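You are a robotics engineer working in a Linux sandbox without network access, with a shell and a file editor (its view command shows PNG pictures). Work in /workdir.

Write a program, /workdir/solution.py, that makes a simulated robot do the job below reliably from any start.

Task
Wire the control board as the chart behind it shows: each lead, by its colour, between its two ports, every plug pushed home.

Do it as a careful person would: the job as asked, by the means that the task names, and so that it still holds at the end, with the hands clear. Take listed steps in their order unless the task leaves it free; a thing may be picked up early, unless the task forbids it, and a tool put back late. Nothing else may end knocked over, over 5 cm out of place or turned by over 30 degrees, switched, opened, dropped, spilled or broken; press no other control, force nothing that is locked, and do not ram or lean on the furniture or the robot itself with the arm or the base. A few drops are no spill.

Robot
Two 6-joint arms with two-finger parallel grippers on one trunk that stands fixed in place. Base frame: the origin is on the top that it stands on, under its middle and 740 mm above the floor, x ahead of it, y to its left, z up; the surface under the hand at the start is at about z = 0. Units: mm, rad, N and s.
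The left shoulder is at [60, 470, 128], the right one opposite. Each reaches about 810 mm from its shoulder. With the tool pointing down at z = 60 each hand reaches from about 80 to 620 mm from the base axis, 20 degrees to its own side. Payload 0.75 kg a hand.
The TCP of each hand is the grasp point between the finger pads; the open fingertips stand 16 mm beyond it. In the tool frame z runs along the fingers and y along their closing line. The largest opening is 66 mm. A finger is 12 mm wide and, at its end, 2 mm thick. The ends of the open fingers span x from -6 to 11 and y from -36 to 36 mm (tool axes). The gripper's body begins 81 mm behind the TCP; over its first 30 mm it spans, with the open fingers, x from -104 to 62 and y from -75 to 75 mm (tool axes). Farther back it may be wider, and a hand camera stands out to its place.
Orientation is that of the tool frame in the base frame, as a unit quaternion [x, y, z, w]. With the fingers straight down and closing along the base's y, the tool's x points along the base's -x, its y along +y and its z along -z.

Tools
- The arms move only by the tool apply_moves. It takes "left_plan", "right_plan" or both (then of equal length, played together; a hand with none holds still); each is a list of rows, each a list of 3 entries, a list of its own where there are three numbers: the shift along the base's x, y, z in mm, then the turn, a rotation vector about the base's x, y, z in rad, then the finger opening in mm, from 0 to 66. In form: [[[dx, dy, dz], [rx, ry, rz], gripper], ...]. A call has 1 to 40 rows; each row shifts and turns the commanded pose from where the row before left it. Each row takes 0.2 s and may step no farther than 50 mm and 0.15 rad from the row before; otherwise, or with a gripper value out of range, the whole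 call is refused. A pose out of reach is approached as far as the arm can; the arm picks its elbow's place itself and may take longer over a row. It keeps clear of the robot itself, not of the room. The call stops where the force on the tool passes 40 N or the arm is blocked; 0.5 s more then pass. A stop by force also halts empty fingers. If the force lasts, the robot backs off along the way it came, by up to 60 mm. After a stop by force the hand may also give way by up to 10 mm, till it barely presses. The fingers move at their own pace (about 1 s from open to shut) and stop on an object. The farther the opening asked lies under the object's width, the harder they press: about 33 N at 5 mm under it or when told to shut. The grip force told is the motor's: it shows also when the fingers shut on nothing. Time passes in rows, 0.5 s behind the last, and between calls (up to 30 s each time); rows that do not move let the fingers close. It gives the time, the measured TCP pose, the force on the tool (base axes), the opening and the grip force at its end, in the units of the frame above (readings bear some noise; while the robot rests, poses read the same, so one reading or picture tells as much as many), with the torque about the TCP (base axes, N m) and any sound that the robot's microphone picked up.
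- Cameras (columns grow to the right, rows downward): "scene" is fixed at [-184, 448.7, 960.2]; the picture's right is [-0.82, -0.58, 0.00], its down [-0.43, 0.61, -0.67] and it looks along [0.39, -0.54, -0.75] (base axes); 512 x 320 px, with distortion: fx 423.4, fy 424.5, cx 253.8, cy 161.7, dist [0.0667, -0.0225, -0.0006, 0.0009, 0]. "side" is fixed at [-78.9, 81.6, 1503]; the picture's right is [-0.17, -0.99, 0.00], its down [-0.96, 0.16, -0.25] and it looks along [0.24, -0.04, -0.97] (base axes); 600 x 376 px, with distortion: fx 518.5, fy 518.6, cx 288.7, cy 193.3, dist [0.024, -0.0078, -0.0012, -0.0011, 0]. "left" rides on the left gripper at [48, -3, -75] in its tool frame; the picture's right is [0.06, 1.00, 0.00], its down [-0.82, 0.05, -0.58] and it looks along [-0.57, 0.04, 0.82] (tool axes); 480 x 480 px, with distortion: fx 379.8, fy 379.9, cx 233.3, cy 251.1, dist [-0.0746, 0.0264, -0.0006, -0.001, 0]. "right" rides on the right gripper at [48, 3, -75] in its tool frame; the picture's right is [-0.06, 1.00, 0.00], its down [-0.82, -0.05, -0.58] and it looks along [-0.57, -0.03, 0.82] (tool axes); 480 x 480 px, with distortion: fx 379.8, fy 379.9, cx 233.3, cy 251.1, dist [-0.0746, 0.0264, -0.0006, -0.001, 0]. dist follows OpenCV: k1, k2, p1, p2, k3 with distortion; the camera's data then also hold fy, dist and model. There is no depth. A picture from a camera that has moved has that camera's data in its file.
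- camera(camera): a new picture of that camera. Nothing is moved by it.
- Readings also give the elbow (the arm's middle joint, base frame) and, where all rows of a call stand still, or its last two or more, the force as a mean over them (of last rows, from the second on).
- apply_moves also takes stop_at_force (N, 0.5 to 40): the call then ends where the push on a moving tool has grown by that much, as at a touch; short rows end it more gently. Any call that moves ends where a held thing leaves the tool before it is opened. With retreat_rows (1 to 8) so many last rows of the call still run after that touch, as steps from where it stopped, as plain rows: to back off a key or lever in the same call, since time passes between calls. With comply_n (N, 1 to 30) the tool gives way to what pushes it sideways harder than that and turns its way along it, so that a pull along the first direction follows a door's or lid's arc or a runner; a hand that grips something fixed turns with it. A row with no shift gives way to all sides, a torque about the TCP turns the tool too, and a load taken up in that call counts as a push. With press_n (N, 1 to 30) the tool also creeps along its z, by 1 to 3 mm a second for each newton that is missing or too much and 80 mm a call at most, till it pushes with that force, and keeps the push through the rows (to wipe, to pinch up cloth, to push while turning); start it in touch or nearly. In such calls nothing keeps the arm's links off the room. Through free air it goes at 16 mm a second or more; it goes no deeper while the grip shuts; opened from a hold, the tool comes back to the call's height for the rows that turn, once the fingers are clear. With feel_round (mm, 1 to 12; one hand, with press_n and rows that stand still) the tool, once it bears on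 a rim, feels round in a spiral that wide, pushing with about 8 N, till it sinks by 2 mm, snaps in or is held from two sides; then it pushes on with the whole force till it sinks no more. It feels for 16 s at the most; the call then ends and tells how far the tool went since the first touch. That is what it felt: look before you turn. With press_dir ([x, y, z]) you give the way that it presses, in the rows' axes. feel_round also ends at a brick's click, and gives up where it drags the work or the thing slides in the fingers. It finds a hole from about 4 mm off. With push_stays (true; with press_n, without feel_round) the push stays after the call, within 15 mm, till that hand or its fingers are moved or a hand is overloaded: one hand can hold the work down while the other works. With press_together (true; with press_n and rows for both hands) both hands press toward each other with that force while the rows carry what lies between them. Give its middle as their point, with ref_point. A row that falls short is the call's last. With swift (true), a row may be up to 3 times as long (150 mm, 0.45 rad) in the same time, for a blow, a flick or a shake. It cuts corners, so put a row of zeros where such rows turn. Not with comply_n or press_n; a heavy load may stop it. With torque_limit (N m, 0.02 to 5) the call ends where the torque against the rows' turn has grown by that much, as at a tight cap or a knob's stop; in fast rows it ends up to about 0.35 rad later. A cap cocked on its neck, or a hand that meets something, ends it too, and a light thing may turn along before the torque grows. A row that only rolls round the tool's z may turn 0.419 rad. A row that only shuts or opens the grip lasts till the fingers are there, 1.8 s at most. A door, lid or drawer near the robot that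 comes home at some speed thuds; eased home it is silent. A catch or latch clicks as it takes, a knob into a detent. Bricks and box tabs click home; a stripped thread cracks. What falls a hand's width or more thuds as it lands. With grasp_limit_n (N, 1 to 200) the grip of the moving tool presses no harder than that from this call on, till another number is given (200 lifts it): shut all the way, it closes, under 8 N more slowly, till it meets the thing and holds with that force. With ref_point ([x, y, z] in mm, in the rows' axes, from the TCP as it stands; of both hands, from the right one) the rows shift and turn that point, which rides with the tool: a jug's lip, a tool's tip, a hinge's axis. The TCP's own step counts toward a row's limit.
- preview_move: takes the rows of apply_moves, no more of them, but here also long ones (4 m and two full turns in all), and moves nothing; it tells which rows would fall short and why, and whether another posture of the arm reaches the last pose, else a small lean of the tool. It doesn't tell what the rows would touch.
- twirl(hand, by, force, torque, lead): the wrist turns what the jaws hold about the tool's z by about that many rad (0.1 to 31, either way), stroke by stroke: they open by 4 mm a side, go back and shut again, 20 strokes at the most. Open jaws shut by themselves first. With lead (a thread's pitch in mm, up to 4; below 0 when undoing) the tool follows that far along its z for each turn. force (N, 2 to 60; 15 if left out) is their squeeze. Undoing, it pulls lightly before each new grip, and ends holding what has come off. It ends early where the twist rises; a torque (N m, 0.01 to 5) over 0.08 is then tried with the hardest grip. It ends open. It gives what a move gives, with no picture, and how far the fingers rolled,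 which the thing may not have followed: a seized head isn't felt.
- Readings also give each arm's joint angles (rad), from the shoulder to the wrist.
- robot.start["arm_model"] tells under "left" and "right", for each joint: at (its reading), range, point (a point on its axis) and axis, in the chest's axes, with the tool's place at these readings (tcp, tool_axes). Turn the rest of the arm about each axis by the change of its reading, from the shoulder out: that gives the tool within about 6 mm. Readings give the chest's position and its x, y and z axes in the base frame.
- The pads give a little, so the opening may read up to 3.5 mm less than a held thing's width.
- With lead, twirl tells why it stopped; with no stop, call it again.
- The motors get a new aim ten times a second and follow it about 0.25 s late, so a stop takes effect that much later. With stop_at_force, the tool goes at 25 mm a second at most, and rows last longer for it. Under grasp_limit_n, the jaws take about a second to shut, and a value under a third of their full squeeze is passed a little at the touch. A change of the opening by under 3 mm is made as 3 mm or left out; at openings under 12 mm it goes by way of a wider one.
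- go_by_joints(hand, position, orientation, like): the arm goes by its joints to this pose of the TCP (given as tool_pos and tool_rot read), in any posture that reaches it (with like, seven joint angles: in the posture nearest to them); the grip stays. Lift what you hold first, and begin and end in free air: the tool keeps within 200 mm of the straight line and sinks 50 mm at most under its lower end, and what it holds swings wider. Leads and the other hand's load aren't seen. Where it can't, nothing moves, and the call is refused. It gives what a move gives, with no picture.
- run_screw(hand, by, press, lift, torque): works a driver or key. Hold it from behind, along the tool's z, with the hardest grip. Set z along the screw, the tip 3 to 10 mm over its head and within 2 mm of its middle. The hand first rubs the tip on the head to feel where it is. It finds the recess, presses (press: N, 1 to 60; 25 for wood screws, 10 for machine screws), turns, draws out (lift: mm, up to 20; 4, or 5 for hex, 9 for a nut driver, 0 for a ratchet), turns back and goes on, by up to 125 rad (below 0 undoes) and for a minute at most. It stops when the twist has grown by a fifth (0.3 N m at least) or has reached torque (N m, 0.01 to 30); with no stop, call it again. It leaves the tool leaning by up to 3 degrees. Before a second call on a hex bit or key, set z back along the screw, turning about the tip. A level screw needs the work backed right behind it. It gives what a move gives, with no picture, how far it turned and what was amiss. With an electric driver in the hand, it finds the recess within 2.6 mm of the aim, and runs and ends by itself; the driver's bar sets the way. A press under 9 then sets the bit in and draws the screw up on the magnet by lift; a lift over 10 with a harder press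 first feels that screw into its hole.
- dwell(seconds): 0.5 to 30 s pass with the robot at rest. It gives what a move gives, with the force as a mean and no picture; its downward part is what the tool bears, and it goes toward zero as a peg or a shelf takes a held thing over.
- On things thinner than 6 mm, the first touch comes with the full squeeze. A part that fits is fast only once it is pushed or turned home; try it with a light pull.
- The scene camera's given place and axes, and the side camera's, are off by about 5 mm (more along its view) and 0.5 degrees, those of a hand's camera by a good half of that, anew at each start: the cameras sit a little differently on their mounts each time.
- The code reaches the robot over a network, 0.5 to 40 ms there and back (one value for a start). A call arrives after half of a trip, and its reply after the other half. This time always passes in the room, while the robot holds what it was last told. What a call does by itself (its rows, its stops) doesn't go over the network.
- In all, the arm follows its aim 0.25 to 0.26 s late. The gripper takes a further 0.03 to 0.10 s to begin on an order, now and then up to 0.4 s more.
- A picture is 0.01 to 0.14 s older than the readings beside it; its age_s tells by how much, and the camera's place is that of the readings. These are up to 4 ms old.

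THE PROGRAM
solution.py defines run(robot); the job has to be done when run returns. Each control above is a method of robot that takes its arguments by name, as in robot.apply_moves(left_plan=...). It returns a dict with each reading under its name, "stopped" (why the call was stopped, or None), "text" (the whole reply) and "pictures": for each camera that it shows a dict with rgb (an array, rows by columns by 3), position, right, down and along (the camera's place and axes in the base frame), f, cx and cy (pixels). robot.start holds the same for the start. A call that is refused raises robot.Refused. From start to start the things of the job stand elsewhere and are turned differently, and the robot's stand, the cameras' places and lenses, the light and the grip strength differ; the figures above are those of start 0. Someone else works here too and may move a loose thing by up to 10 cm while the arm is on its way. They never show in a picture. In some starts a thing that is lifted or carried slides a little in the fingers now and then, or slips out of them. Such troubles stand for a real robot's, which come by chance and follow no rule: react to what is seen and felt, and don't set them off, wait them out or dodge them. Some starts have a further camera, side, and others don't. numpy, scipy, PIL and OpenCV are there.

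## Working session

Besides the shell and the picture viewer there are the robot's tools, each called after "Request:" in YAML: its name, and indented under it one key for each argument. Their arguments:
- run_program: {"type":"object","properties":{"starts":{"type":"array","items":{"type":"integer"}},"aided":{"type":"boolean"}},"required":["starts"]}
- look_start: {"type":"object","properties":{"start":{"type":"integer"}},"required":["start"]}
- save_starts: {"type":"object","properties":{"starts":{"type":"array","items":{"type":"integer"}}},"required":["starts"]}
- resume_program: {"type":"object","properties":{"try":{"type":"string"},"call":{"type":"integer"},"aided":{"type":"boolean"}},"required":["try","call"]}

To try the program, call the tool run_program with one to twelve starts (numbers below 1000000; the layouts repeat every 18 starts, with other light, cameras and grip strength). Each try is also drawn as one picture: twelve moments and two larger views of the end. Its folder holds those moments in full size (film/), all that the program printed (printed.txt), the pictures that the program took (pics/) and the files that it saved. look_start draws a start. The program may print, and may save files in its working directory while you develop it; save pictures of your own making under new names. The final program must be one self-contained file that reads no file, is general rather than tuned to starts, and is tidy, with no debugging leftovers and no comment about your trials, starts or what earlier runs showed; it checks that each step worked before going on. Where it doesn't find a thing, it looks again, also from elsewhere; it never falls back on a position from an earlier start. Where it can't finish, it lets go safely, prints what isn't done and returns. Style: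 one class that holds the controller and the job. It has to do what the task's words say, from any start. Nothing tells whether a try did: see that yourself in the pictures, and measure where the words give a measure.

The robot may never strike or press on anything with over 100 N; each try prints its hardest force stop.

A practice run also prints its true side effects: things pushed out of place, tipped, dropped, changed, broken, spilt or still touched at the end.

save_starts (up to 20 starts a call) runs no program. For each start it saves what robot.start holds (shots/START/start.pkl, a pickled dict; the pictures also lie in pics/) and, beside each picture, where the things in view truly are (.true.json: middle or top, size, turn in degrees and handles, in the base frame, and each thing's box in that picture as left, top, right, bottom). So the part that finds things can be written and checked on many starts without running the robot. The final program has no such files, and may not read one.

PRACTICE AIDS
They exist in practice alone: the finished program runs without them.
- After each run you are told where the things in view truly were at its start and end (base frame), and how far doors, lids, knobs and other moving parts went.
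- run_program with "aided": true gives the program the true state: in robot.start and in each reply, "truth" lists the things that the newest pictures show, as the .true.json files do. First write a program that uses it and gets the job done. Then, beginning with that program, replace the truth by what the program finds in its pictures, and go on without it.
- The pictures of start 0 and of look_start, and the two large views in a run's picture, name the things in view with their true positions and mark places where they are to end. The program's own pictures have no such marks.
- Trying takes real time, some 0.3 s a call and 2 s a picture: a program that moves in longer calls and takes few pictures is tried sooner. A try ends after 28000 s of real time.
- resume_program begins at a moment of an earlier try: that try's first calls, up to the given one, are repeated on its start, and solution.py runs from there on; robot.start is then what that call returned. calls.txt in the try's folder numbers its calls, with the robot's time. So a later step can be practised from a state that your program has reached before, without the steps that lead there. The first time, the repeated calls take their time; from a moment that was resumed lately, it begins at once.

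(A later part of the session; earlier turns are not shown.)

View /workdir/v/a.png

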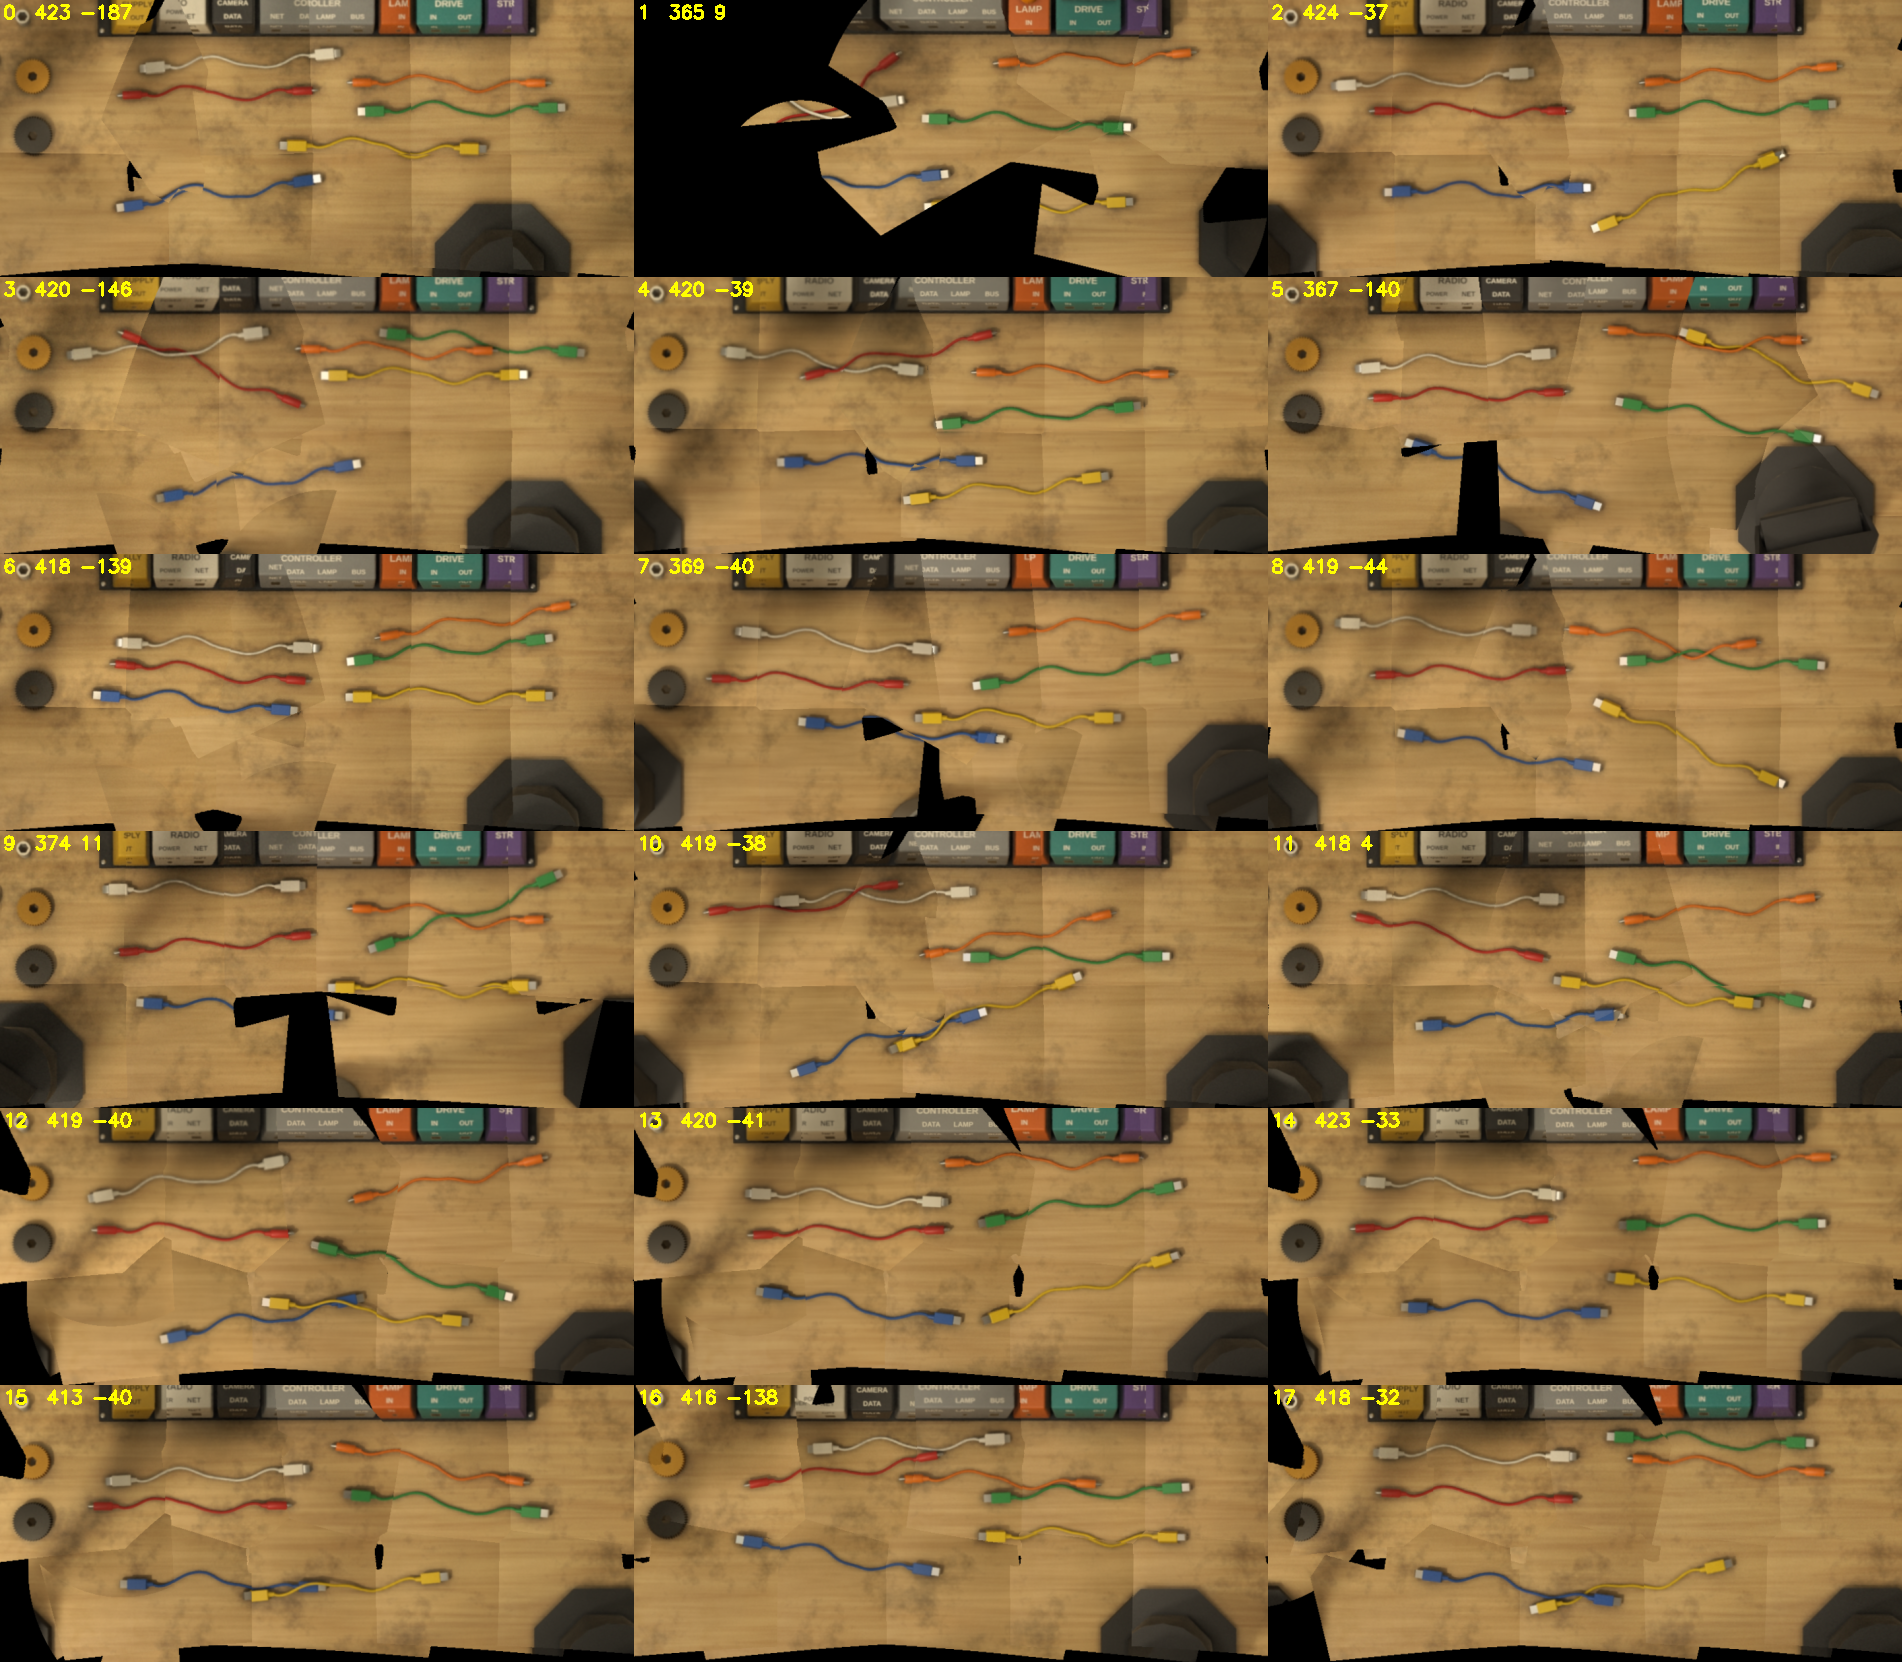

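```bash
cd /workdir && wc -l src/*.py && cat src/a_geom.py src/b_plug.py
```

```text
  424 src/a_geom.py
  227 src/b_plug.py
  187 src/c_ctrl.py
  142 src/d_look.py
   47 src/e1.py
   23 src/e2.py
   25 src/e3.py
   72 src/e4.py
   57 src/e5.py
   14 src/e6.py
   61 src/e7.py
   40 src/e8.py
  113 src/e_hand.py
   34 src/x_dev.py
 1466 total
"""Wires the control board as the chart behind it shows."""
import cv2
import numpy as np
from scipy.linalg import block_diag
from scipy.spatial.transform import Rotation

HANDS = ("left", "right")
DEG = np.pi / 180
OPEN = 66.0

# The board, in its own frame: the origin lies on the bench under the middle of the modules'
# front faces; x points into them, y to the left, z up.
TOP, DEPTH, FEET, PLATE, LIP, PORT_Z, BOARD_END = 48.0, 63.0, 4.0, 8.0, 4.0, 24.0, 325.0
WOOD, BLACK = (165, 128, 75), (28, 28, 28)
MODULES = (  # y, width, colour, width of the printed name, and its ink's middle from y
    (282, 58, (175, 140, 30), 41, 1.9), (202, 90, (180, 170, 150), 39, 0.7), (122, 58, (45, 43, 40), 40, -0.1),
    (0, 174, (110, 110, 105), 82, -0.2), (-122, 58, (190, 90, 30), 34, -0.6), (-202, 90, (35, 115, 105), 38, 0.6),
    (-282, 58, (80, 50, 115), 42, 0.0))
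PORTS = (  # y, kind, label
    (282, "round", "OUT"), (223, "round", "POWER"), (181, "square", "NET"), (122, "flat", "DATA"),
    (63, "square", "NET"), (21, "flat", "DATA"), (-21, "round", "LAMP"), (-63, "square", "BUS"),
    (-122, "round", "IN"), (-181, "square", "IN"), (-223, "square", "OUT"), (-282, "square", "IN"))
LABELS = {  # width, and the ink's middle from the label's: to the left, upward
    "OUT": (19, 0.5, 0.2), "POWER": (29, 0.0, 0.2), "NET": (18, 1.0, 0.2), "DATA": (23, 0.6, 0.0),
    "LAMP": (26, -0.7, -0.1), "BUS": (18.5, 0.5, -0.1), "IN": (9, 0.15, 0.0)}
MOUTHS = {"round": (8.0, 8.0), "square": (14.5, 11.0), "flat": (14.6, 7.2)}

# A finger's outline in the hand's frame, y counted outward from its pad.
FINGER = np.array([(17.0, 16.5, -15.0), (11.8, 1.0, 15.6), (11.5, 0.0, 15.6), (1.7, 0.0, 16.0), (-17.3, 5.6, -35.0)])

# The map of the bench, in the base frame, one cell to the millimetre.
MAP_X, MAP_Y = np.arange(-20.0, 540.0), np.arange(-720.0, 720.0)

# A wall may stand beside the bench: the elbows go no farther than this past the board's ends.
ELBOW_ROOM = 170.0

# Half of the band within which friction holds each joint, what each metre of reach adds to it,
# and the joints' stiffness in N m per rad.
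STICTION = np.array([0.13, 0.15, 0.25, 0.25, 0.25, 0.15]) * DEG
STICTION_BY_REACH = np.array([0.0, 1.8, 0.35, 0.0, 0.0, 0.0]) * DEG
STIFFNESS = np.array([170.0, 150.0, 400.0, 50.0, 150.0, 20.0])


# ---------------------------------------------------------------------------- geometry

def pose(turn=(0, 0, 0), shift=(0, 0, 0)):
    """A 4 x 4 pose from a rotation vector (or matrix) and a shift."""
    T = np.eye(4)
    turn = np.array(turn, float)
    T[:3, :3] = turn if turn.ndim == 2 else cv2.Rodrigues(turn)[0]
    T[:3, 3] = shift
    return T


def inverse(T):
    return pose(T[:3, :3].T, -T[:3, :3].T @ T[:3, 3])


def apply(T, points):
    return np.asarray(points, float) @ T[:3, :3].T + T[:3, 3]


def rotvec(R):
    return Rotation.from_matrix(R[:3, :3]).as_rotvec()


def nudge(z):
    """A small pose from three shifts and three turns."""
    return pose(z[3:6], z[:3])


def offset(T):
    """The inverse of nudge."""
    return np.r_[T[:3, 3], rotvec(T)]


def gap(A, B):
    """Shift and turn from pose A to pose B, in the axes that both are given in."""
    return np.r_[B[:3, 3] - A[:3, 3], rotvec(B[:3, :3] @ A[:3, :3].T)]


def flat(x, y, z, yaw):
    return pose((0, 0, yaw), (x, y, z))


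def raised(T, height):
    return pose(shift=(0, 0, height)) @ T


def heading(T):
    return np.arctan2(T[1, 0], T[0, 0])


def wrap(angle):
    return (angle + np.pi) % (2 * np.pi) - np.pi


def downward(lean=0.0):
    """The hand pointing down, its camera behind it, its fingers leaning ahead (+x) by lean."""
    return pose((0, -lean, 0)) @ pose((0, np.pi, 0))


def spread(*sigmas):
    """A covariance from three spreads in mm and three in degrees."""
    return np.diag((np.array(sigmas, float) * [1, 1, 1, DEG, DEG, DEG]) ** 2)


def chain(arm, q):
    """How each joint's axis, and last the tool, is displaced at joint angles q."""
    links = [np.eye(4)]
    for axis, point, angle in zip(arm["axis"], arm["point"], q - arm["at"]):
        R = cv2.Rodrigues(axis * angle)[0]
        links.append(links[-1] @ pose(R, point - R @ point))
    return np.array(links)


def forward(arm, q):
    """The tool's pose at joint angles q, and the Jacobian of its shift and turn."""
    links = chain(arm, q)
    T = links[-1] @ arm["tool"]
    axes, points = (np.einsum("nij,nj->ni", links[:-1, :3, :3], arm[key]) for key in ("axis", "point"))
    return T, np.vstack([np.cross(axes, T[:3, 3] - points - links[:-1, :3, 3]).T, axes.T])


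def solve(arm, target, q):
    """Joint angles near q that put the tool at target, or None."""
    q = np.array(q, float)
    weight = np.array([1, 1, 1, 200, 200, 200.0])
    for _ in range(40):
        T, J = forward(arm, q)
        miss, J = gap(T, target) * weight, J * weight[:, None]
        if np.abs(miss).max() < 0.01:
            return q
        step = np.linalg.solve(J.T @ J + 4 * np.eye(6), J.T @ miss)
        q = np.clip(q + step * min(1, 0.5 / np.abs(step).max()), *arm["range"].T)
    return None


def project(view, points):
    """Pixels of points given in the camera's frame."""
    points = np.asarray(points, float)
    depth = np.maximum(points[..., 2], 5.0)
    x, y = np.clip(points[..., 0] / depth, -3, 3), np.clip(points[..., 1] / depth, -3, 3)
    k1, k2, p1, p2 = view["dist"][:4]
    r2 = np.minimum(x * x + y * y, 1.5)
    scale = 1 + k1 * r2 + k2 * r2 * r2
    return np.stack([view["f"] * (x * scale + 2 * p1 * x * y + p2 * (r2 + 2 * x * x)) + view["cx"],
                     view["fy"] * (y * scale + p1 * (r2 + 2 * y * y) + 2 * p2 * x * y) + view["cy"]], -1)


def sample(image, pixels):
    pixels = np.asarray(pixels, np.float32)
    if pixels.ndim == 2:
        return sample(image, pixels[:, None])[:, 0]
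    return cv2.remap(image, pixels[..., 0], pixels[..., 1], cv2.INTER_LINEAR)


def camera_pose(picture):
    u, _, v = np.linalg.svd(np.array([picture["right"], picture["down"], picture["along"]], float).T)
    return pose(u @ v, picture["position"])


def fit(view, T, prior, measure, rounds, guess=(0,) * 6, bloom=1e-3):
    """Refines T (a thing's pose in the camera's frame) under a prior covariance in the thing's frame.

    measure(T, round) gives points of the thing, the pixels where they are seen, the direction in
    which each is measured and its spread; bloom is the spread of an error that all of them share.
    Returns the change, its covariance and the residuals.
    """
    z, stiffness = np.r_[guess, 0.0], np.linalg.inv(block_diag(prior, bloom ** 2))
    normal, residual = stiffness, np.zeros(0)
    steps = np.diag([1e-2] * 3 + [1e-4] * 3 + [1e-2])
    for each in rounds:
        found = measure(T @ nudge(z), each)
        if len(found) == 0:
            return np.zeros(6), prior, np.zeros(0)
        points, seen, direction, sigma = found[:, :3], found[:, 3:5], found[:, 5:7], found[:, 7]

        def misses(change):
            return (np.sum((project(view, apply(T @ nudge(change), points)) - seen) * direction, 1) + change[6]) / sigma

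        residual = misses(z)
        J = np.array([(misses(z + step) - residual) / step.sum() for step in steps]).T
        for softness in (8, 4, 2, 1.5, 1.5):
            weight = 1 / (1 + (residual / softness) ** 2)
            normal = J.T @ (J * weight[:, None]) + stiffness
            z = z - np.linalg.solve(normal, J.T @ (residual * weight) + stiffness @ z)
            residual = misses(z)
    return z[:6], np.linalg.inv(normal)[:6, :6], residual


def find_edges(view, T, edges, reach, sigma, least=0.4):
    """Looks across a thing's edges for steps of the expected colour.

    Each row of edges holds a point, the edge's direction, a direction to its inner side and the
    colour step (inner less outer, in roots of the values). Returns rows as fit() takes them.
    """
    points, along, inward, contrast = edges[:, :3], edges[:, 3:6], edges[:, 6:9], edges[:, 9:]
    pixels = project(view, apply(T, points))
    tangent = project(view, apply(T, points + along)) - pixels
    across = np.c_[-tangent[:, 1], tangent[:, 0]] / (np.linalg.norm(tangent, axis=1)[:, None] + 1e-9)
    across *= np.sign(np.sum(across * (project(view, apply(T, points + inward)) - pixels), 1))[:, None]
    ticks = np.arange(-reach - 1.5, reach + 1.6, 0.5)
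    line = pixels[:, None] + across[:, None] * ticks[None, :, None]
    shade = np.einsum("nkc,nc->nk", sample(view["root"], line), contrast / np.linalg.norm(contrast, axis=1)[:, None])
    free = sample(view["free"], line) > 0.99
    step = (shade[:, 4:] - shade[:, :-4]) * (free[:, 4:] & free[:, :-4])
    best = step[:, 1:-1].argmax(1) + 1
    before, peak, after = (step[np.arange(len(step)), best + k] for k in (-1, 0, 1))
    good = (peak > least) & (before > 0) & (after > 0) & (peak >= np.maximum(before, after))
    good &= sample(view["free"], pixels) > 0.99
    place = ticks[best + 2] + 0.25 * (before - after) / np.minimum(before - 2 * peak + after, -1e-6)
    return np.c_[points, pixels + across * place[:, None], across, np.full(len(points), sigma)][good]


def edge_rows(start, end, inward, inner, outer, pitch=6.0, margin=4.0):
    """Points along a straight edge, as find_edges() takes them."""
    start, end = np.array(start, float), np.array(end, float)
    length = np.linalg.norm(end - start)
    along = (end - start) / length
    return [np.r_[start + along * s, along, inward, np.sqrt(inner) - np.sqrt(outer)]
            for s in np.linspace(margin, length - margin, max(2, int(length / pitch)))]


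# ---------------------------------------------------------------------------- the fingers

def finger_outline(opening, side):
    return FINGER * [1, side, 1] + [0, side * opening / 2, 0]


def free_of_fingers(view, mount, opening, margin=3):
    """1 where the picture is not covered by the fingers."""
    height, width = view["rgb"].shape[:2]
    free = np.ones((height, width), np.uint8)
    for side in (-1, 1):
        far, *tip, root = project(view, apply(inverse(mount), finger_outline(opening, side)))
        far, root = tip[0] + 8 * (far - tip[0]), tip[-1] + 3 * (root - tip[-1])
        outline = np.array([far, *tip, root, (far[0], root[1])])
        cv2.fillPoly(free, [np.int32(outline * 4)], 0, shift=2)
    free[[0, -1]], free[:, [0, -1]] = 0, 0
    return cv2.erode(free, np.ones((2 * margin + 1,) * 2, np.uint8)).astype(np.float32)


def find_mount(views, mount):
    """The camera's pose in the frame of the fingers, from their outline in several pictures."""
    brightest = np.max([view["root"] for view in views], 0)
    view = dict(views[0], root=brightest, free=np.ones(brightest.shape[:2], np.float32))
    rows = []
    for side in (-1, 1):
        far, back, tip, front, root = finger_outline(view["opening"], side)
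        rows += edge_rows(back, (back + far) / 2, (0, side, -3), BLACK, WOOD, 2, 1.5)
        rows += edge_rows(tip, front, (0, side, 0), BLACK, WOOD, 1, 1.5)
        rows += edge_rows(front, (front + root) / 2, (0, side, 0), BLACK, WOOD, 3, 1.5)
    z, _, residual = fit(view, inverse(mount), spread(4, 4, 4, 0.3, 0.3, 0.3),
                         lambda T, reach: find_edges(view, T, np.array(rows), reach, reach / 5, 0.8), (30, 15, 6, 3))
    if np.sum(np.abs(residual) < 2) < len(rows) / 2:
        return None
    return inverse(inverse(mount) @ nudge(z))


# ---------------------------------------------------------------------------- the board

def board_edges():
    rows = edge_rows((-LIP, -BOARD_END, FEET), (-LIP, BOARD_END, FEET), (0, 0, 1), BLACK, WOOD)
    for y, width, colour, _, _ in MODULES:
        colour = np.array(colour)
        if colour.max() < 60:
            continue
        rows += edge_rows((0, y - width / 2, PLATE), (0, y + width / 2, PLATE), (0, 0, 1), colour, BLACK)
        for side in (-1, 1):
            end = y + side * width / 2
            rows += edge_rows((0, end, PLATE), (0, end, TOP), (0, -side, 0), colour, colour * 0.3)
            rows += edge_rows((0, end, TOP), (0.6 * DEPTH, end, TOP), (0, -side, 0), colour, colour * 0.3)
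    return np.array(rows)


def board_marks():
    """The ports and the printing: middle, its ink's offset, upward direction, width and height."""
    marks = []
    for y, kind, label in PORTS:
        width, aside, up = LABELS[label]
        marks.append(((0, y, PORT_Z), (0, 0), (0, 0, 1), *MOUTHS[kind]))
        marks.append(((0, y, 40.0), (aside, up), (0, 0, 1), width, 7.0))
        marks.append(((10.3, y, TOP + 0.25), (aside, up), (1, 0, 0), width, 7.0))
    return marks + [((28.4, y, TOP + 0.25), (aside, 0), (1, 0, 0), width, 9.0) for y, _, _, width, aside in MODULES]


BOARD_EDGES, BOARD_MARKS = board_edges(), board_marks()


def find_marks(view, T, sigma):
    """Finds the middles of the ports and labels near where T puts them; rows as fit() takes them."""
    rows, eye = [], inverse(T)[:3, 3]
    left = np.array([0.0, 1.0, 0.0])
    for index, (middle, ink, up, width, height) in enumerate(BOARD_MARKS):
        middle, up = np.array(middle, float), np.array(up, float)
        sight = eye - middle
        distance = np.linalg.norm(sight)
        if sight @ np.cross(up, left) * view["f"] < 0.45 * distance ** 2 or index in view.get("hidden", ()):
            continue
        a = np.arange(-width / 2 - 3, width / 2 + 3.1, 0.4)
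        b = np.arange(-height / 2 - 2, height / 2 + 2.1, 0.4)
        place = middle
        for _ in range(2):
            pixels = project(view, apply(T, place + a[None, :, None] * left + b[:, None, None] * up))
            shown = sample(view["free"], pixels).min(0) > 0.99
            whole = shown[4:-4].all()
            if shown.sum() < 25 or (not whole and index % 3 == 0 and index < 36):
                break
            patch = sample(view["log"], pixels)[:, shown]
            low, high = (cv2.blur(rim.mean(0, keepdims=True), (9, 1)) for rim in (patch[:2], patch[-2:]))
            share = np.linspace(0, 1, len(b))[:, None, None]
            ink_depth = np.linalg.norm(patch - low * (1 - share) - high * share, axis=-1)
            full = np.percentile(ink_depth, 93)
            if full < 0.15:
                break
            weight = np.clip(ink_depth / full - 0.3, 0, 0.5)
            move = np.array([weight.sum(0) @ a[shown], weight.sum(1) @ b]) / weight.sum()
            place = place + (move[0] - ink[0]) * whole * left + move[1] * up
        else:
            breadth = np.sqrt(weight.sum(1) @ (b - move[1]) ** 2 / weight.sum()) / height
            if not 0.17 < breadth < 0.42 or abs(move[1]) > 0.8 or np.linalg.norm(low - high, axis=-1).max() > 0.6:
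                continue
            seen = place + (ink[0] if whole else move[0]) * left
            point = middle + (ink[0] if whole else move[0]) * left + ink[1] * whole * up
< truncated lines 342-375 >
...d image, and the overlap's area."""
    def slide(a, b):
        return cv2.matchTemplate(np.ascontiguousarray(a, np.float32), np.ascontiguousarray(b, np.float32), cv2.TM_CCORR)

    area = slide(shown, covered) + 1
    both = first = second = 0
    for k in range(3):
        a, b = image[..., k] * shown, pattern[..., k] * covered
        sum_a, sum_b = slide(a, covered), slide(shown, b)
        both = both + slide(a, b) - sum_a * sum_b / area
        first = first + slide(a * image[..., k], covered) - sum_a ** 2 / area
        second = second + slide(shown, b * pattern[..., k]) - sum_b ** 2 / area
    return both / np.sqrt(np.maximum(first * second, 1.0)), area


def match_board(view, T, border):
    """Rolls and swings the camera till the drawing of the board fits the picture; also gives the score."""
    shrink = 4
    picture = cv2.resize(view["root"], None, fx=1 / shrink, fy=1 / shrink, interpolation=cv2.INTER_AREA)
    free = cv2.resize(view["free"], None, fx=1 / shrink, fy=1 / shrink, interpolation=cv2.INTER_AREA) > 0.99
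    best = (-1.0, T)
    for roll in np.arange(-8, 9, 2) * DEG:
        rolled = pose((0, 0, roll)) @ T
        sketch = sketch_board(view, rolled, shrink, border)
        score, area = correlate(np.sqrt(sketch[..., :3]), sketch[..., 3] / 255, picture, free)
        score *= area > 1200
        row, column = np.unravel_index(score.argmax(), score.shape)
        if score[row, column] > best[0]:
            swing = np.array([row - border, border - column, 0]) * shrink / view["f"]
            best = (score[row, column], pose(swing) @ rolled)
    return best


def overhead(view, xs, ys, z):
    """Pixels of a level grid, whether the picture shows them, and how far the eye is off each point's plumb line."""
    points = np.stack([*np.meshgrid(xs, ys, indexing="ij"), np.full((len(xs), len(ys)), z)], -1)
    seen = apply(inverse(view["eye"]), points)
    pixels = project(view, seen)
    shown = (sample(view["free"], pixels) > 0.99) & (seen[..., 2] > 30)
    return pixels, shown, np.linalg.norm(points[..., :2] - view["eye"][:2, 3], axis=-1) / (view["eye"][2, 3] - z)


def spot_board(view):
    """The likeliest places and yaws of the board, from its modules' colours."""
    cell, reach = 5.0, 70
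    xs, ys = (view["eye"][k, 3] + cell * np.arange(-150, 151) for k in (0, 1))
    pixels, shown, slant = overhead(view, xs, ys, TOP)
    picture, shown = sample(cv2.blur(view["root"], (5, 5)), pixels), shown & (slant < 1.1)
    u, v = np.meshgrid(*[cell * np.arange(-reach, reach + 1)] * 2, indexing="ij")
    found, places = [], []
    for yaw in np.arange(-28, 29, 4) * DEG:
        x, y = u * np.cos(yaw) + v * np.sin(yaw), v * np.cos(yaw) - u * np.sin(yaw)
        pattern = np.zeros((*x.shape, 3)) + WOOD
        for middle, width, colour, _, _ in MODULES:
            pattern[(np.abs(y - middle) < width / 2 + 3) & (x > -20) & (x < DEPTH)] = colour
        covered = (x > -45) & (x < DEPTH + 20) & (np.abs(y) < BOARD_END + 20)
        score, area = correlate(picture, shown, np.sqrt(pattern), covered)
        score *= np.minimum(area / 1100, 1)
        for _ in range(2):
            i, j = np.unravel_index(score.argmax(), score.shape)
            found.append((score[i, j], xs[i + reach], ys[j + reach], 0.0, yaw))
            score[max(i - 12, 0):i + 12, max(j - 12, 0):j + 12] = 0
    for score, *place in sorted(found, reverse=True):
        if score > 0.4 and all(np.hypot(place[0] - other[0], place[1] - other[1]) > 60 for other in places):
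            places.append(np.array(place))
    return places[:3]


# ---------------------------------------------------------------------------- leads and plugs

# Each lead's kind of plug, and its hue against the wood (logarithms of red and of blue over green).
LEADS = {"red": ("round", (0.95, 0.15)), "orange": ("round", (0.45, -0.75)), "white": ("flat", (-0.16, 0.36)),
         "blue": ("square", (-0.65, 0.95)), "yellow": ("square", (0.0, -1.2)), "green": ("square", (-1.0, -0.25))}
# A plug's frame lies in its body's front face, x toward the nose. Sizes are along, across, up.
BODY, BOOT, MIDDLE = 29.1, 10.5, np.array([-14.5, 0.0, 0.0])
SHAPES = {"square": {"body": (BODY, 16.0, 13.0), "nose": (11.0, 11.7, 8.0)},
          "flat": {"body": (BODY, 16.0, 12.0), "nose": (7.4, 12.0, 4.5)},
          "round": {"body": (BODY, 13.0, 13.0), "nose": (8.0, 5.5, 5.5)}}


def rounded_box(back, front, width, height, bevel):
    """Points on a box with rounded edges."""
    k = np.arange(400) + 0.5
    x = 1 - k / 200
    ways = np.c_[x, np.sqrt(1 - x * x) * np.cos(k * 2.39996), np.sqrt(1 - x * x) * np.sin(k * 2.39996)]
    return np.sign(ways) * (np.array([front - back, width, height]) / 2 - bevel) + bevel * ways + [(front + back) / 2, 0, 0]


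def turned(*profile):
    """Points on a turned part, from places along it and the radii there."""
    return np.array([(x, r * np.cos(a), r * np.sin(a)) for x, r in profile for a in np.arange(0, 360, 7.5) * DEG])


def plug_parts(kind):
    """The body, the boot and the nose."""
    (_, width, height), nose = SHAPES[kind]["body"], SHAPES[kind]["nose"]
    boot = turned((-BODY - BOOT, 2.6), (-BODY, 4.3))
    if kind == "round":
        return (turned((-BODY, 5.2), (1.7 - BODY, 6.25), (-1.1, 6.25), (0, 5.15)), boot,
                turned((-2, 2.75), (nose[0] - 1.5, 2.75), (nose[0] - 0.5, 2.2), (nose[0], 1.4)))
    return rounded_box(-BODY, 0, width, height, 1.85), boot, rounded_box(-2, *nose, 0.3)


PARTS = {kind: plug_parts(kind) for kind in SHAPES}


def find_wood(rgb):
    """The logarithm of the bench's colour in a picture."""
    colours = np.log(rgb[::4, ::4].reshape(-1, 3) + 4.0)
    red, blue = colours[:, 0] - colours[:, 1], colours[:, 2] - colours[:, 1]
    wooden = (np.abs(red - 0.22) < 0.2) & (np.abs(blue + 0.46) < 0.22) & (colours[:, 1] > 4.0)
    return np.median(colours[wooden], 0) if wooden.sum() > 100 else np.log(WOOD)


def likeness(tone, colour):
    """0 on wood and on other colours, 1 on a lead of this colour; tone is the log picture less the wood's."""
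    hue, wanted = tone[..., [0, 2]] - tone[..., 1:2], np.array(LEADS[colour][1], np.float32)
    size = np.linalg.norm(wanted)
    along = hue @ wanted / size
    aside = np.abs(hue @ np.array([-wanted[1], wanted[0]])) / size
    like = np.clip(along / size * 1.5 - 0.15, 0, 1) * np.clip(2 - aside / (0.03 + 0.2 * np.abs(along)), 0, 1)
    if colour == "white":
        return like * np.clip((tone[..., 1] + 0.75) * 4, 0, 1) * np.clip((0.75 - along) * 6, 0, 1)
    return like * np.clip((tone.max(-1) + 1.9) * 3, 0, 1)


def shade(view, colour):
    """A picture of how much each pixel has of a lead's colour, light or shaded."""
    if colour not in view:
        tone = view["tone"]
        if colour == "white":
            bluer = tone[..., 2] - tone[..., 0]
            view[colour] = np.clip(bluer * 3.5, -0.3, 1.3) * np.clip((tone[..., 1] + 1.4) * 3, 0, 1)
        else:
            view[colour] = likeness(tone, colour).astype(np.float32)
    return view[colour]


def outline(view, T, kind, pitch=4.0):
    """Points on a plug's outline in the picture: place on the plug, pixel, outward direction and part.

    The parts are 0 the body, 1 the boot, 2 the nose and 3 the body's edge before the nose.
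    """
    hulls, rows = [], []
    for points in PARTS[kind]:
        pixels = project(view, apply(T, points)).astype(np.float32)
        order = cv2.convexHull(pixels, returnPoints=False)[:, 0]
        hulls.append((points[order], pixels[order]))

    def inside(part, pixel):
        return cv2.pointPolygonTest(hulls[part][1], (float(pixel[0]), float(pixel[1])), True) > -2

    from_behind = inverse(T)[0, 3] < 0
    for part, (points, pixels) in enumerate(hulls):
        points, closed = np.vstack([points, points[:1]]), np.vstack([pixels, pixels[:1]])
        steps = np.diff(closed, axis=0)
        run = np.r_[0, np.cumsum(np.linalg.norm(steps, axis=1))]
        for at in np.arange(0.01, run[-1], pitch):
            k = np.searchsorted(run, at) - 1
            share = (at - run[k]) / (run[k + 1] - run[k])
            point, pixel = points[k] + share * (points[k + 1] - points[k]), closed[k] + share * steps[k]
            at_nose = part == 0 and inside(2, pixel)
            if inside(1 if part == 0 else 0, pixel) or (at_nose and not from_behind):
                continue
            if part == 1 and point[0] < PARTS[kind][1][:, 0].min() + 1:
                continue
            outward = np.array([steps[k, 1], -steps[k, 0]]) / (run[k + 1] - run[k])
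            rows.append(np.r_[point, pixel, outward * np.sign(outward @ (pixel - pixels.mean(0))), 3 if at_nose else part])
    return np.array(rows).reshape(-1, 8)


def by_contrast(rows, colour):
    """The points of an outline that show by their contrast alone, not by the lead's colour."""
    return (rows[:, 7] == 2) | ((rows[:, 7] == 3) & (colour == "white"))


def find_outline(view, T, colour, reach):
    """Looks across a plug's outline for the end of its colour; rows as fit() takes them, and the part."""
    rows = outline(view, T, LEADS[colour][0])
    if len(rows) == 0:
        return rows
    points, outward, plain = rows[:, :3], rows[:, 5:7], by_contrast(rows, colour)
    pixels = project(view, apply(T, points))
    ticks = np.arange(-reach - 4, reach + 4.1, 0.5)
    line = pixels[:, None] + outward[:, None] * ticks[None, :, None]
    like, root = sample(shade(view, colour), line), sample(view["root"], line)
    free = sample(view["free"], line) > 0.99
    slope = np.linalg.norm(root[:, 6:-2] - root[:, 2:-6], axis=-1)
    fall = np.where(plain[:, None], np.minimum(slope * 0.6, 0.7), like[:, :-8] - like[:, 8:]) * (free[:, :-8] & free[:, 8:])
    best = (fall * slope)[:, 4:-4].argmax(1) + 4
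    each = np.arange(len(rows))
    around = best[:, None] + np.arange(-3, 4)
    weight = slope[each[:, None], around]
    weight = np.maximum(weight - 0.6 * weight.max(1, keepdims=True), 0) + 1e-6
    place = np.sum(weight * ticks[around + 4], 1) / weight.sum(1)
    good = (fall[each, best] > 0.35) & (np.abs(place) < reach)
    sigma = (0.5 + reach / 4) * np.where(rows[:, 7] == 2, 2.0, 1.0)
    return np.c_[points, pixels + outward * place[:, None], outward, sigma, rows[:, 7]][good]


def search_plug(view, T, colour, turns, shifts):
    """Tries turns about the body's middle and shifts of a plug's pose T; gives the best pose and its score."""
    like, best = shade(view, colour), (-1.0, T)
    for turn in turns:
        swung = pose(shift=MIDDLE) @ pose(turn) @ pose(shift=-MIDDLE)
        rows = outline(view, T @ swung, LEADS[colour][0], 5.0)
        if len(rows) == 0:
            continue
        pixels = project(view, apply(T, apply(swung, rows[:, :3]) + shifts[:, None]))
        inner, outer = pixels - 2.5 * rows[:, 5:7], pixels + 2.5 * rows[:, 5:7]
        contrast = np.linalg.norm(sample(view["root"], inner) - sample(view["root"], outer), axis=-1)
        fall = np.where(by_contrast(rows, colour), np.minimum(contrast * 0.3, 0.5), sample(like, inner) - sample(like, outer))
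        free = np.minimum(sample(view["free"], inner), sample(view["free"], outer)) > 0.99
        score = np.sum(np.clip(fall, -0.3, 0.8) * free, 1) / (free.sum(1) + 0.15 * len(rows))
        if score.max() > best[0]:
            best = (score.max(), T @ pose(shift=shifts[score.argmax()]) @ swung)
    return best[::-1]


def map_pixels(points):
    return np.stack([points[..., 1] - MAP_Y[0], points[..., 0] - MAP_X[0]], -1)


def grid(*axes):
    return np.stack(np.meshgrid(*axes, indexing="ij"), -1).reshape(-1, len(axes)).astype(float)


def spot_plugs(like, kind):
    """Plugs lying on the map of a lead's colour, best first, as scores and poses."""
    (length, width, height), nose = SHAPES[kind]["body"], SHAPES[kind]["nose"][0]
    half, middle = width / 2, np.linspace(3 - length, -3, 6)
    patches = ((1.0, grid(middle, (2 - half, 0, half - 2))),
               (0.35, grid(-length - np.array([4, 8, 12, 16]), (0,))),
               (-0.6, grid(middle, (-half - 5, half + 5))),
               (-0.25, grid(-length - np.array([5, 9]), (-half - 1, half + 1))),
               (-0.2, grid(np.array([3, 6]), (-half, half))),
               (-0.35, grid(nose + np.array([4, 8]), (-2, 0, 2))))
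    points = np.vstack([patch for _, patch in patches]) + [length / 2, 0]
    weights = np.concatenate([np.full(len(patch), weight / len(patch)) for weight, patch in patches])
    tried = (points[None] + grid(np.arange(-9, 10, 1.5), np.arange(-3, 3.1, 1.5))[:, None]) @ [1, 1j]
    yaws = np.arange(0, 360, 6) * DEG
    tried = (tried[None] * np.exp(1j * yaws)[:, None, None]).reshape(-1, len(points))
    thick = cv2.GaussianBlur(like, (0, 0), 4.0)
    found = []
    for _ in range(14):
        i, j = np.unravel_index(thick.argmax(), thick.shape)
        if thick[i, j] < 0.5:
            break
        cv2.circle(thick, (int(j), int(i)), 14, 0, -1)
        score = sample(like, np.stack([tried.imag + j, tried.real + i], -1)) @ weights
        best = score.argmax()
        yaw = yaws[best * len(yaws) // len(score)]
        front = tried[best, 0] - np.exp(1j * yaw) * ((points[0] - [length / 2, 0]) @ [1, 1j])
        found.append((score[best], flat(MAP_X[i] + front.real, MAP_Y[j] + front.imag, height / 2, yaw)))
    plugs = []
    for score, T in sorted(found, key=lambda each: -each[0]):
        if score > 0.7 and all(np.linalg.norm(body_middle(T) - body_middle(other)) > 13 for _, other in plugs):
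            plugs.append((score, T))
    return plugs


def body_middle(T):
    return apply(T, MIDDLE)


def fit_plug(view, T, colour, prior, guess):
    """Refines a plug's pose in the camera's frame from a guess, T being the expected pose.

    Also gives the share of its body's outline that was found.
    """
    z = fit(view, T, prior, lambda T, reach: find_outline(view, T, colour, reach), (5, 3, 2), offset(inverse(T) @ guess),
            0.5 if LEADS[colour][0] == "round" else 0.2)[0]
    T = T @ nudge(z)
    expected, found = outline(view, T, LEADS[colour][0]), find_outline(view, T, colour, 1.5)
    if len(found) == 0:
        return T, 0.0
    ends = expected[:, None, 3:5] + expected[:, None, 5:7] * np.array([-2.0, 2.0])[:, None]
    visible = np.sum((expected[:, 7] % 3 == 0) & (sample(view["free"], ends).min(1) > 0.99))
    return T, np.sum(found[:, 8] % 3 == 0) / max(visible, 12)


def about_pads(doubt):
    """A covariance about the middle of the finger pads, carried over to the plug's frame."""
    lever = np.eye(6)
    lever[2, 4], lever[1, 5] = -12, 12
    return lever @ doubt @ lever.T


def grip_on(kind, lean, tilt=0.0, along=18.0):
    """The hand's pose in the frame of a lying plug, the fingertips just off the bench."""
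    width, height = SHAPES[kind]["body"][1:]
    lowest = 0.7 - height / 2 + abs(np.sin(tilt)) * (width / 2 + 5)
    return pose((tilt, 0, 0), (-along, 0, lowest)) @ downward(lean) @ pose(shift=-FINGER[2])
```

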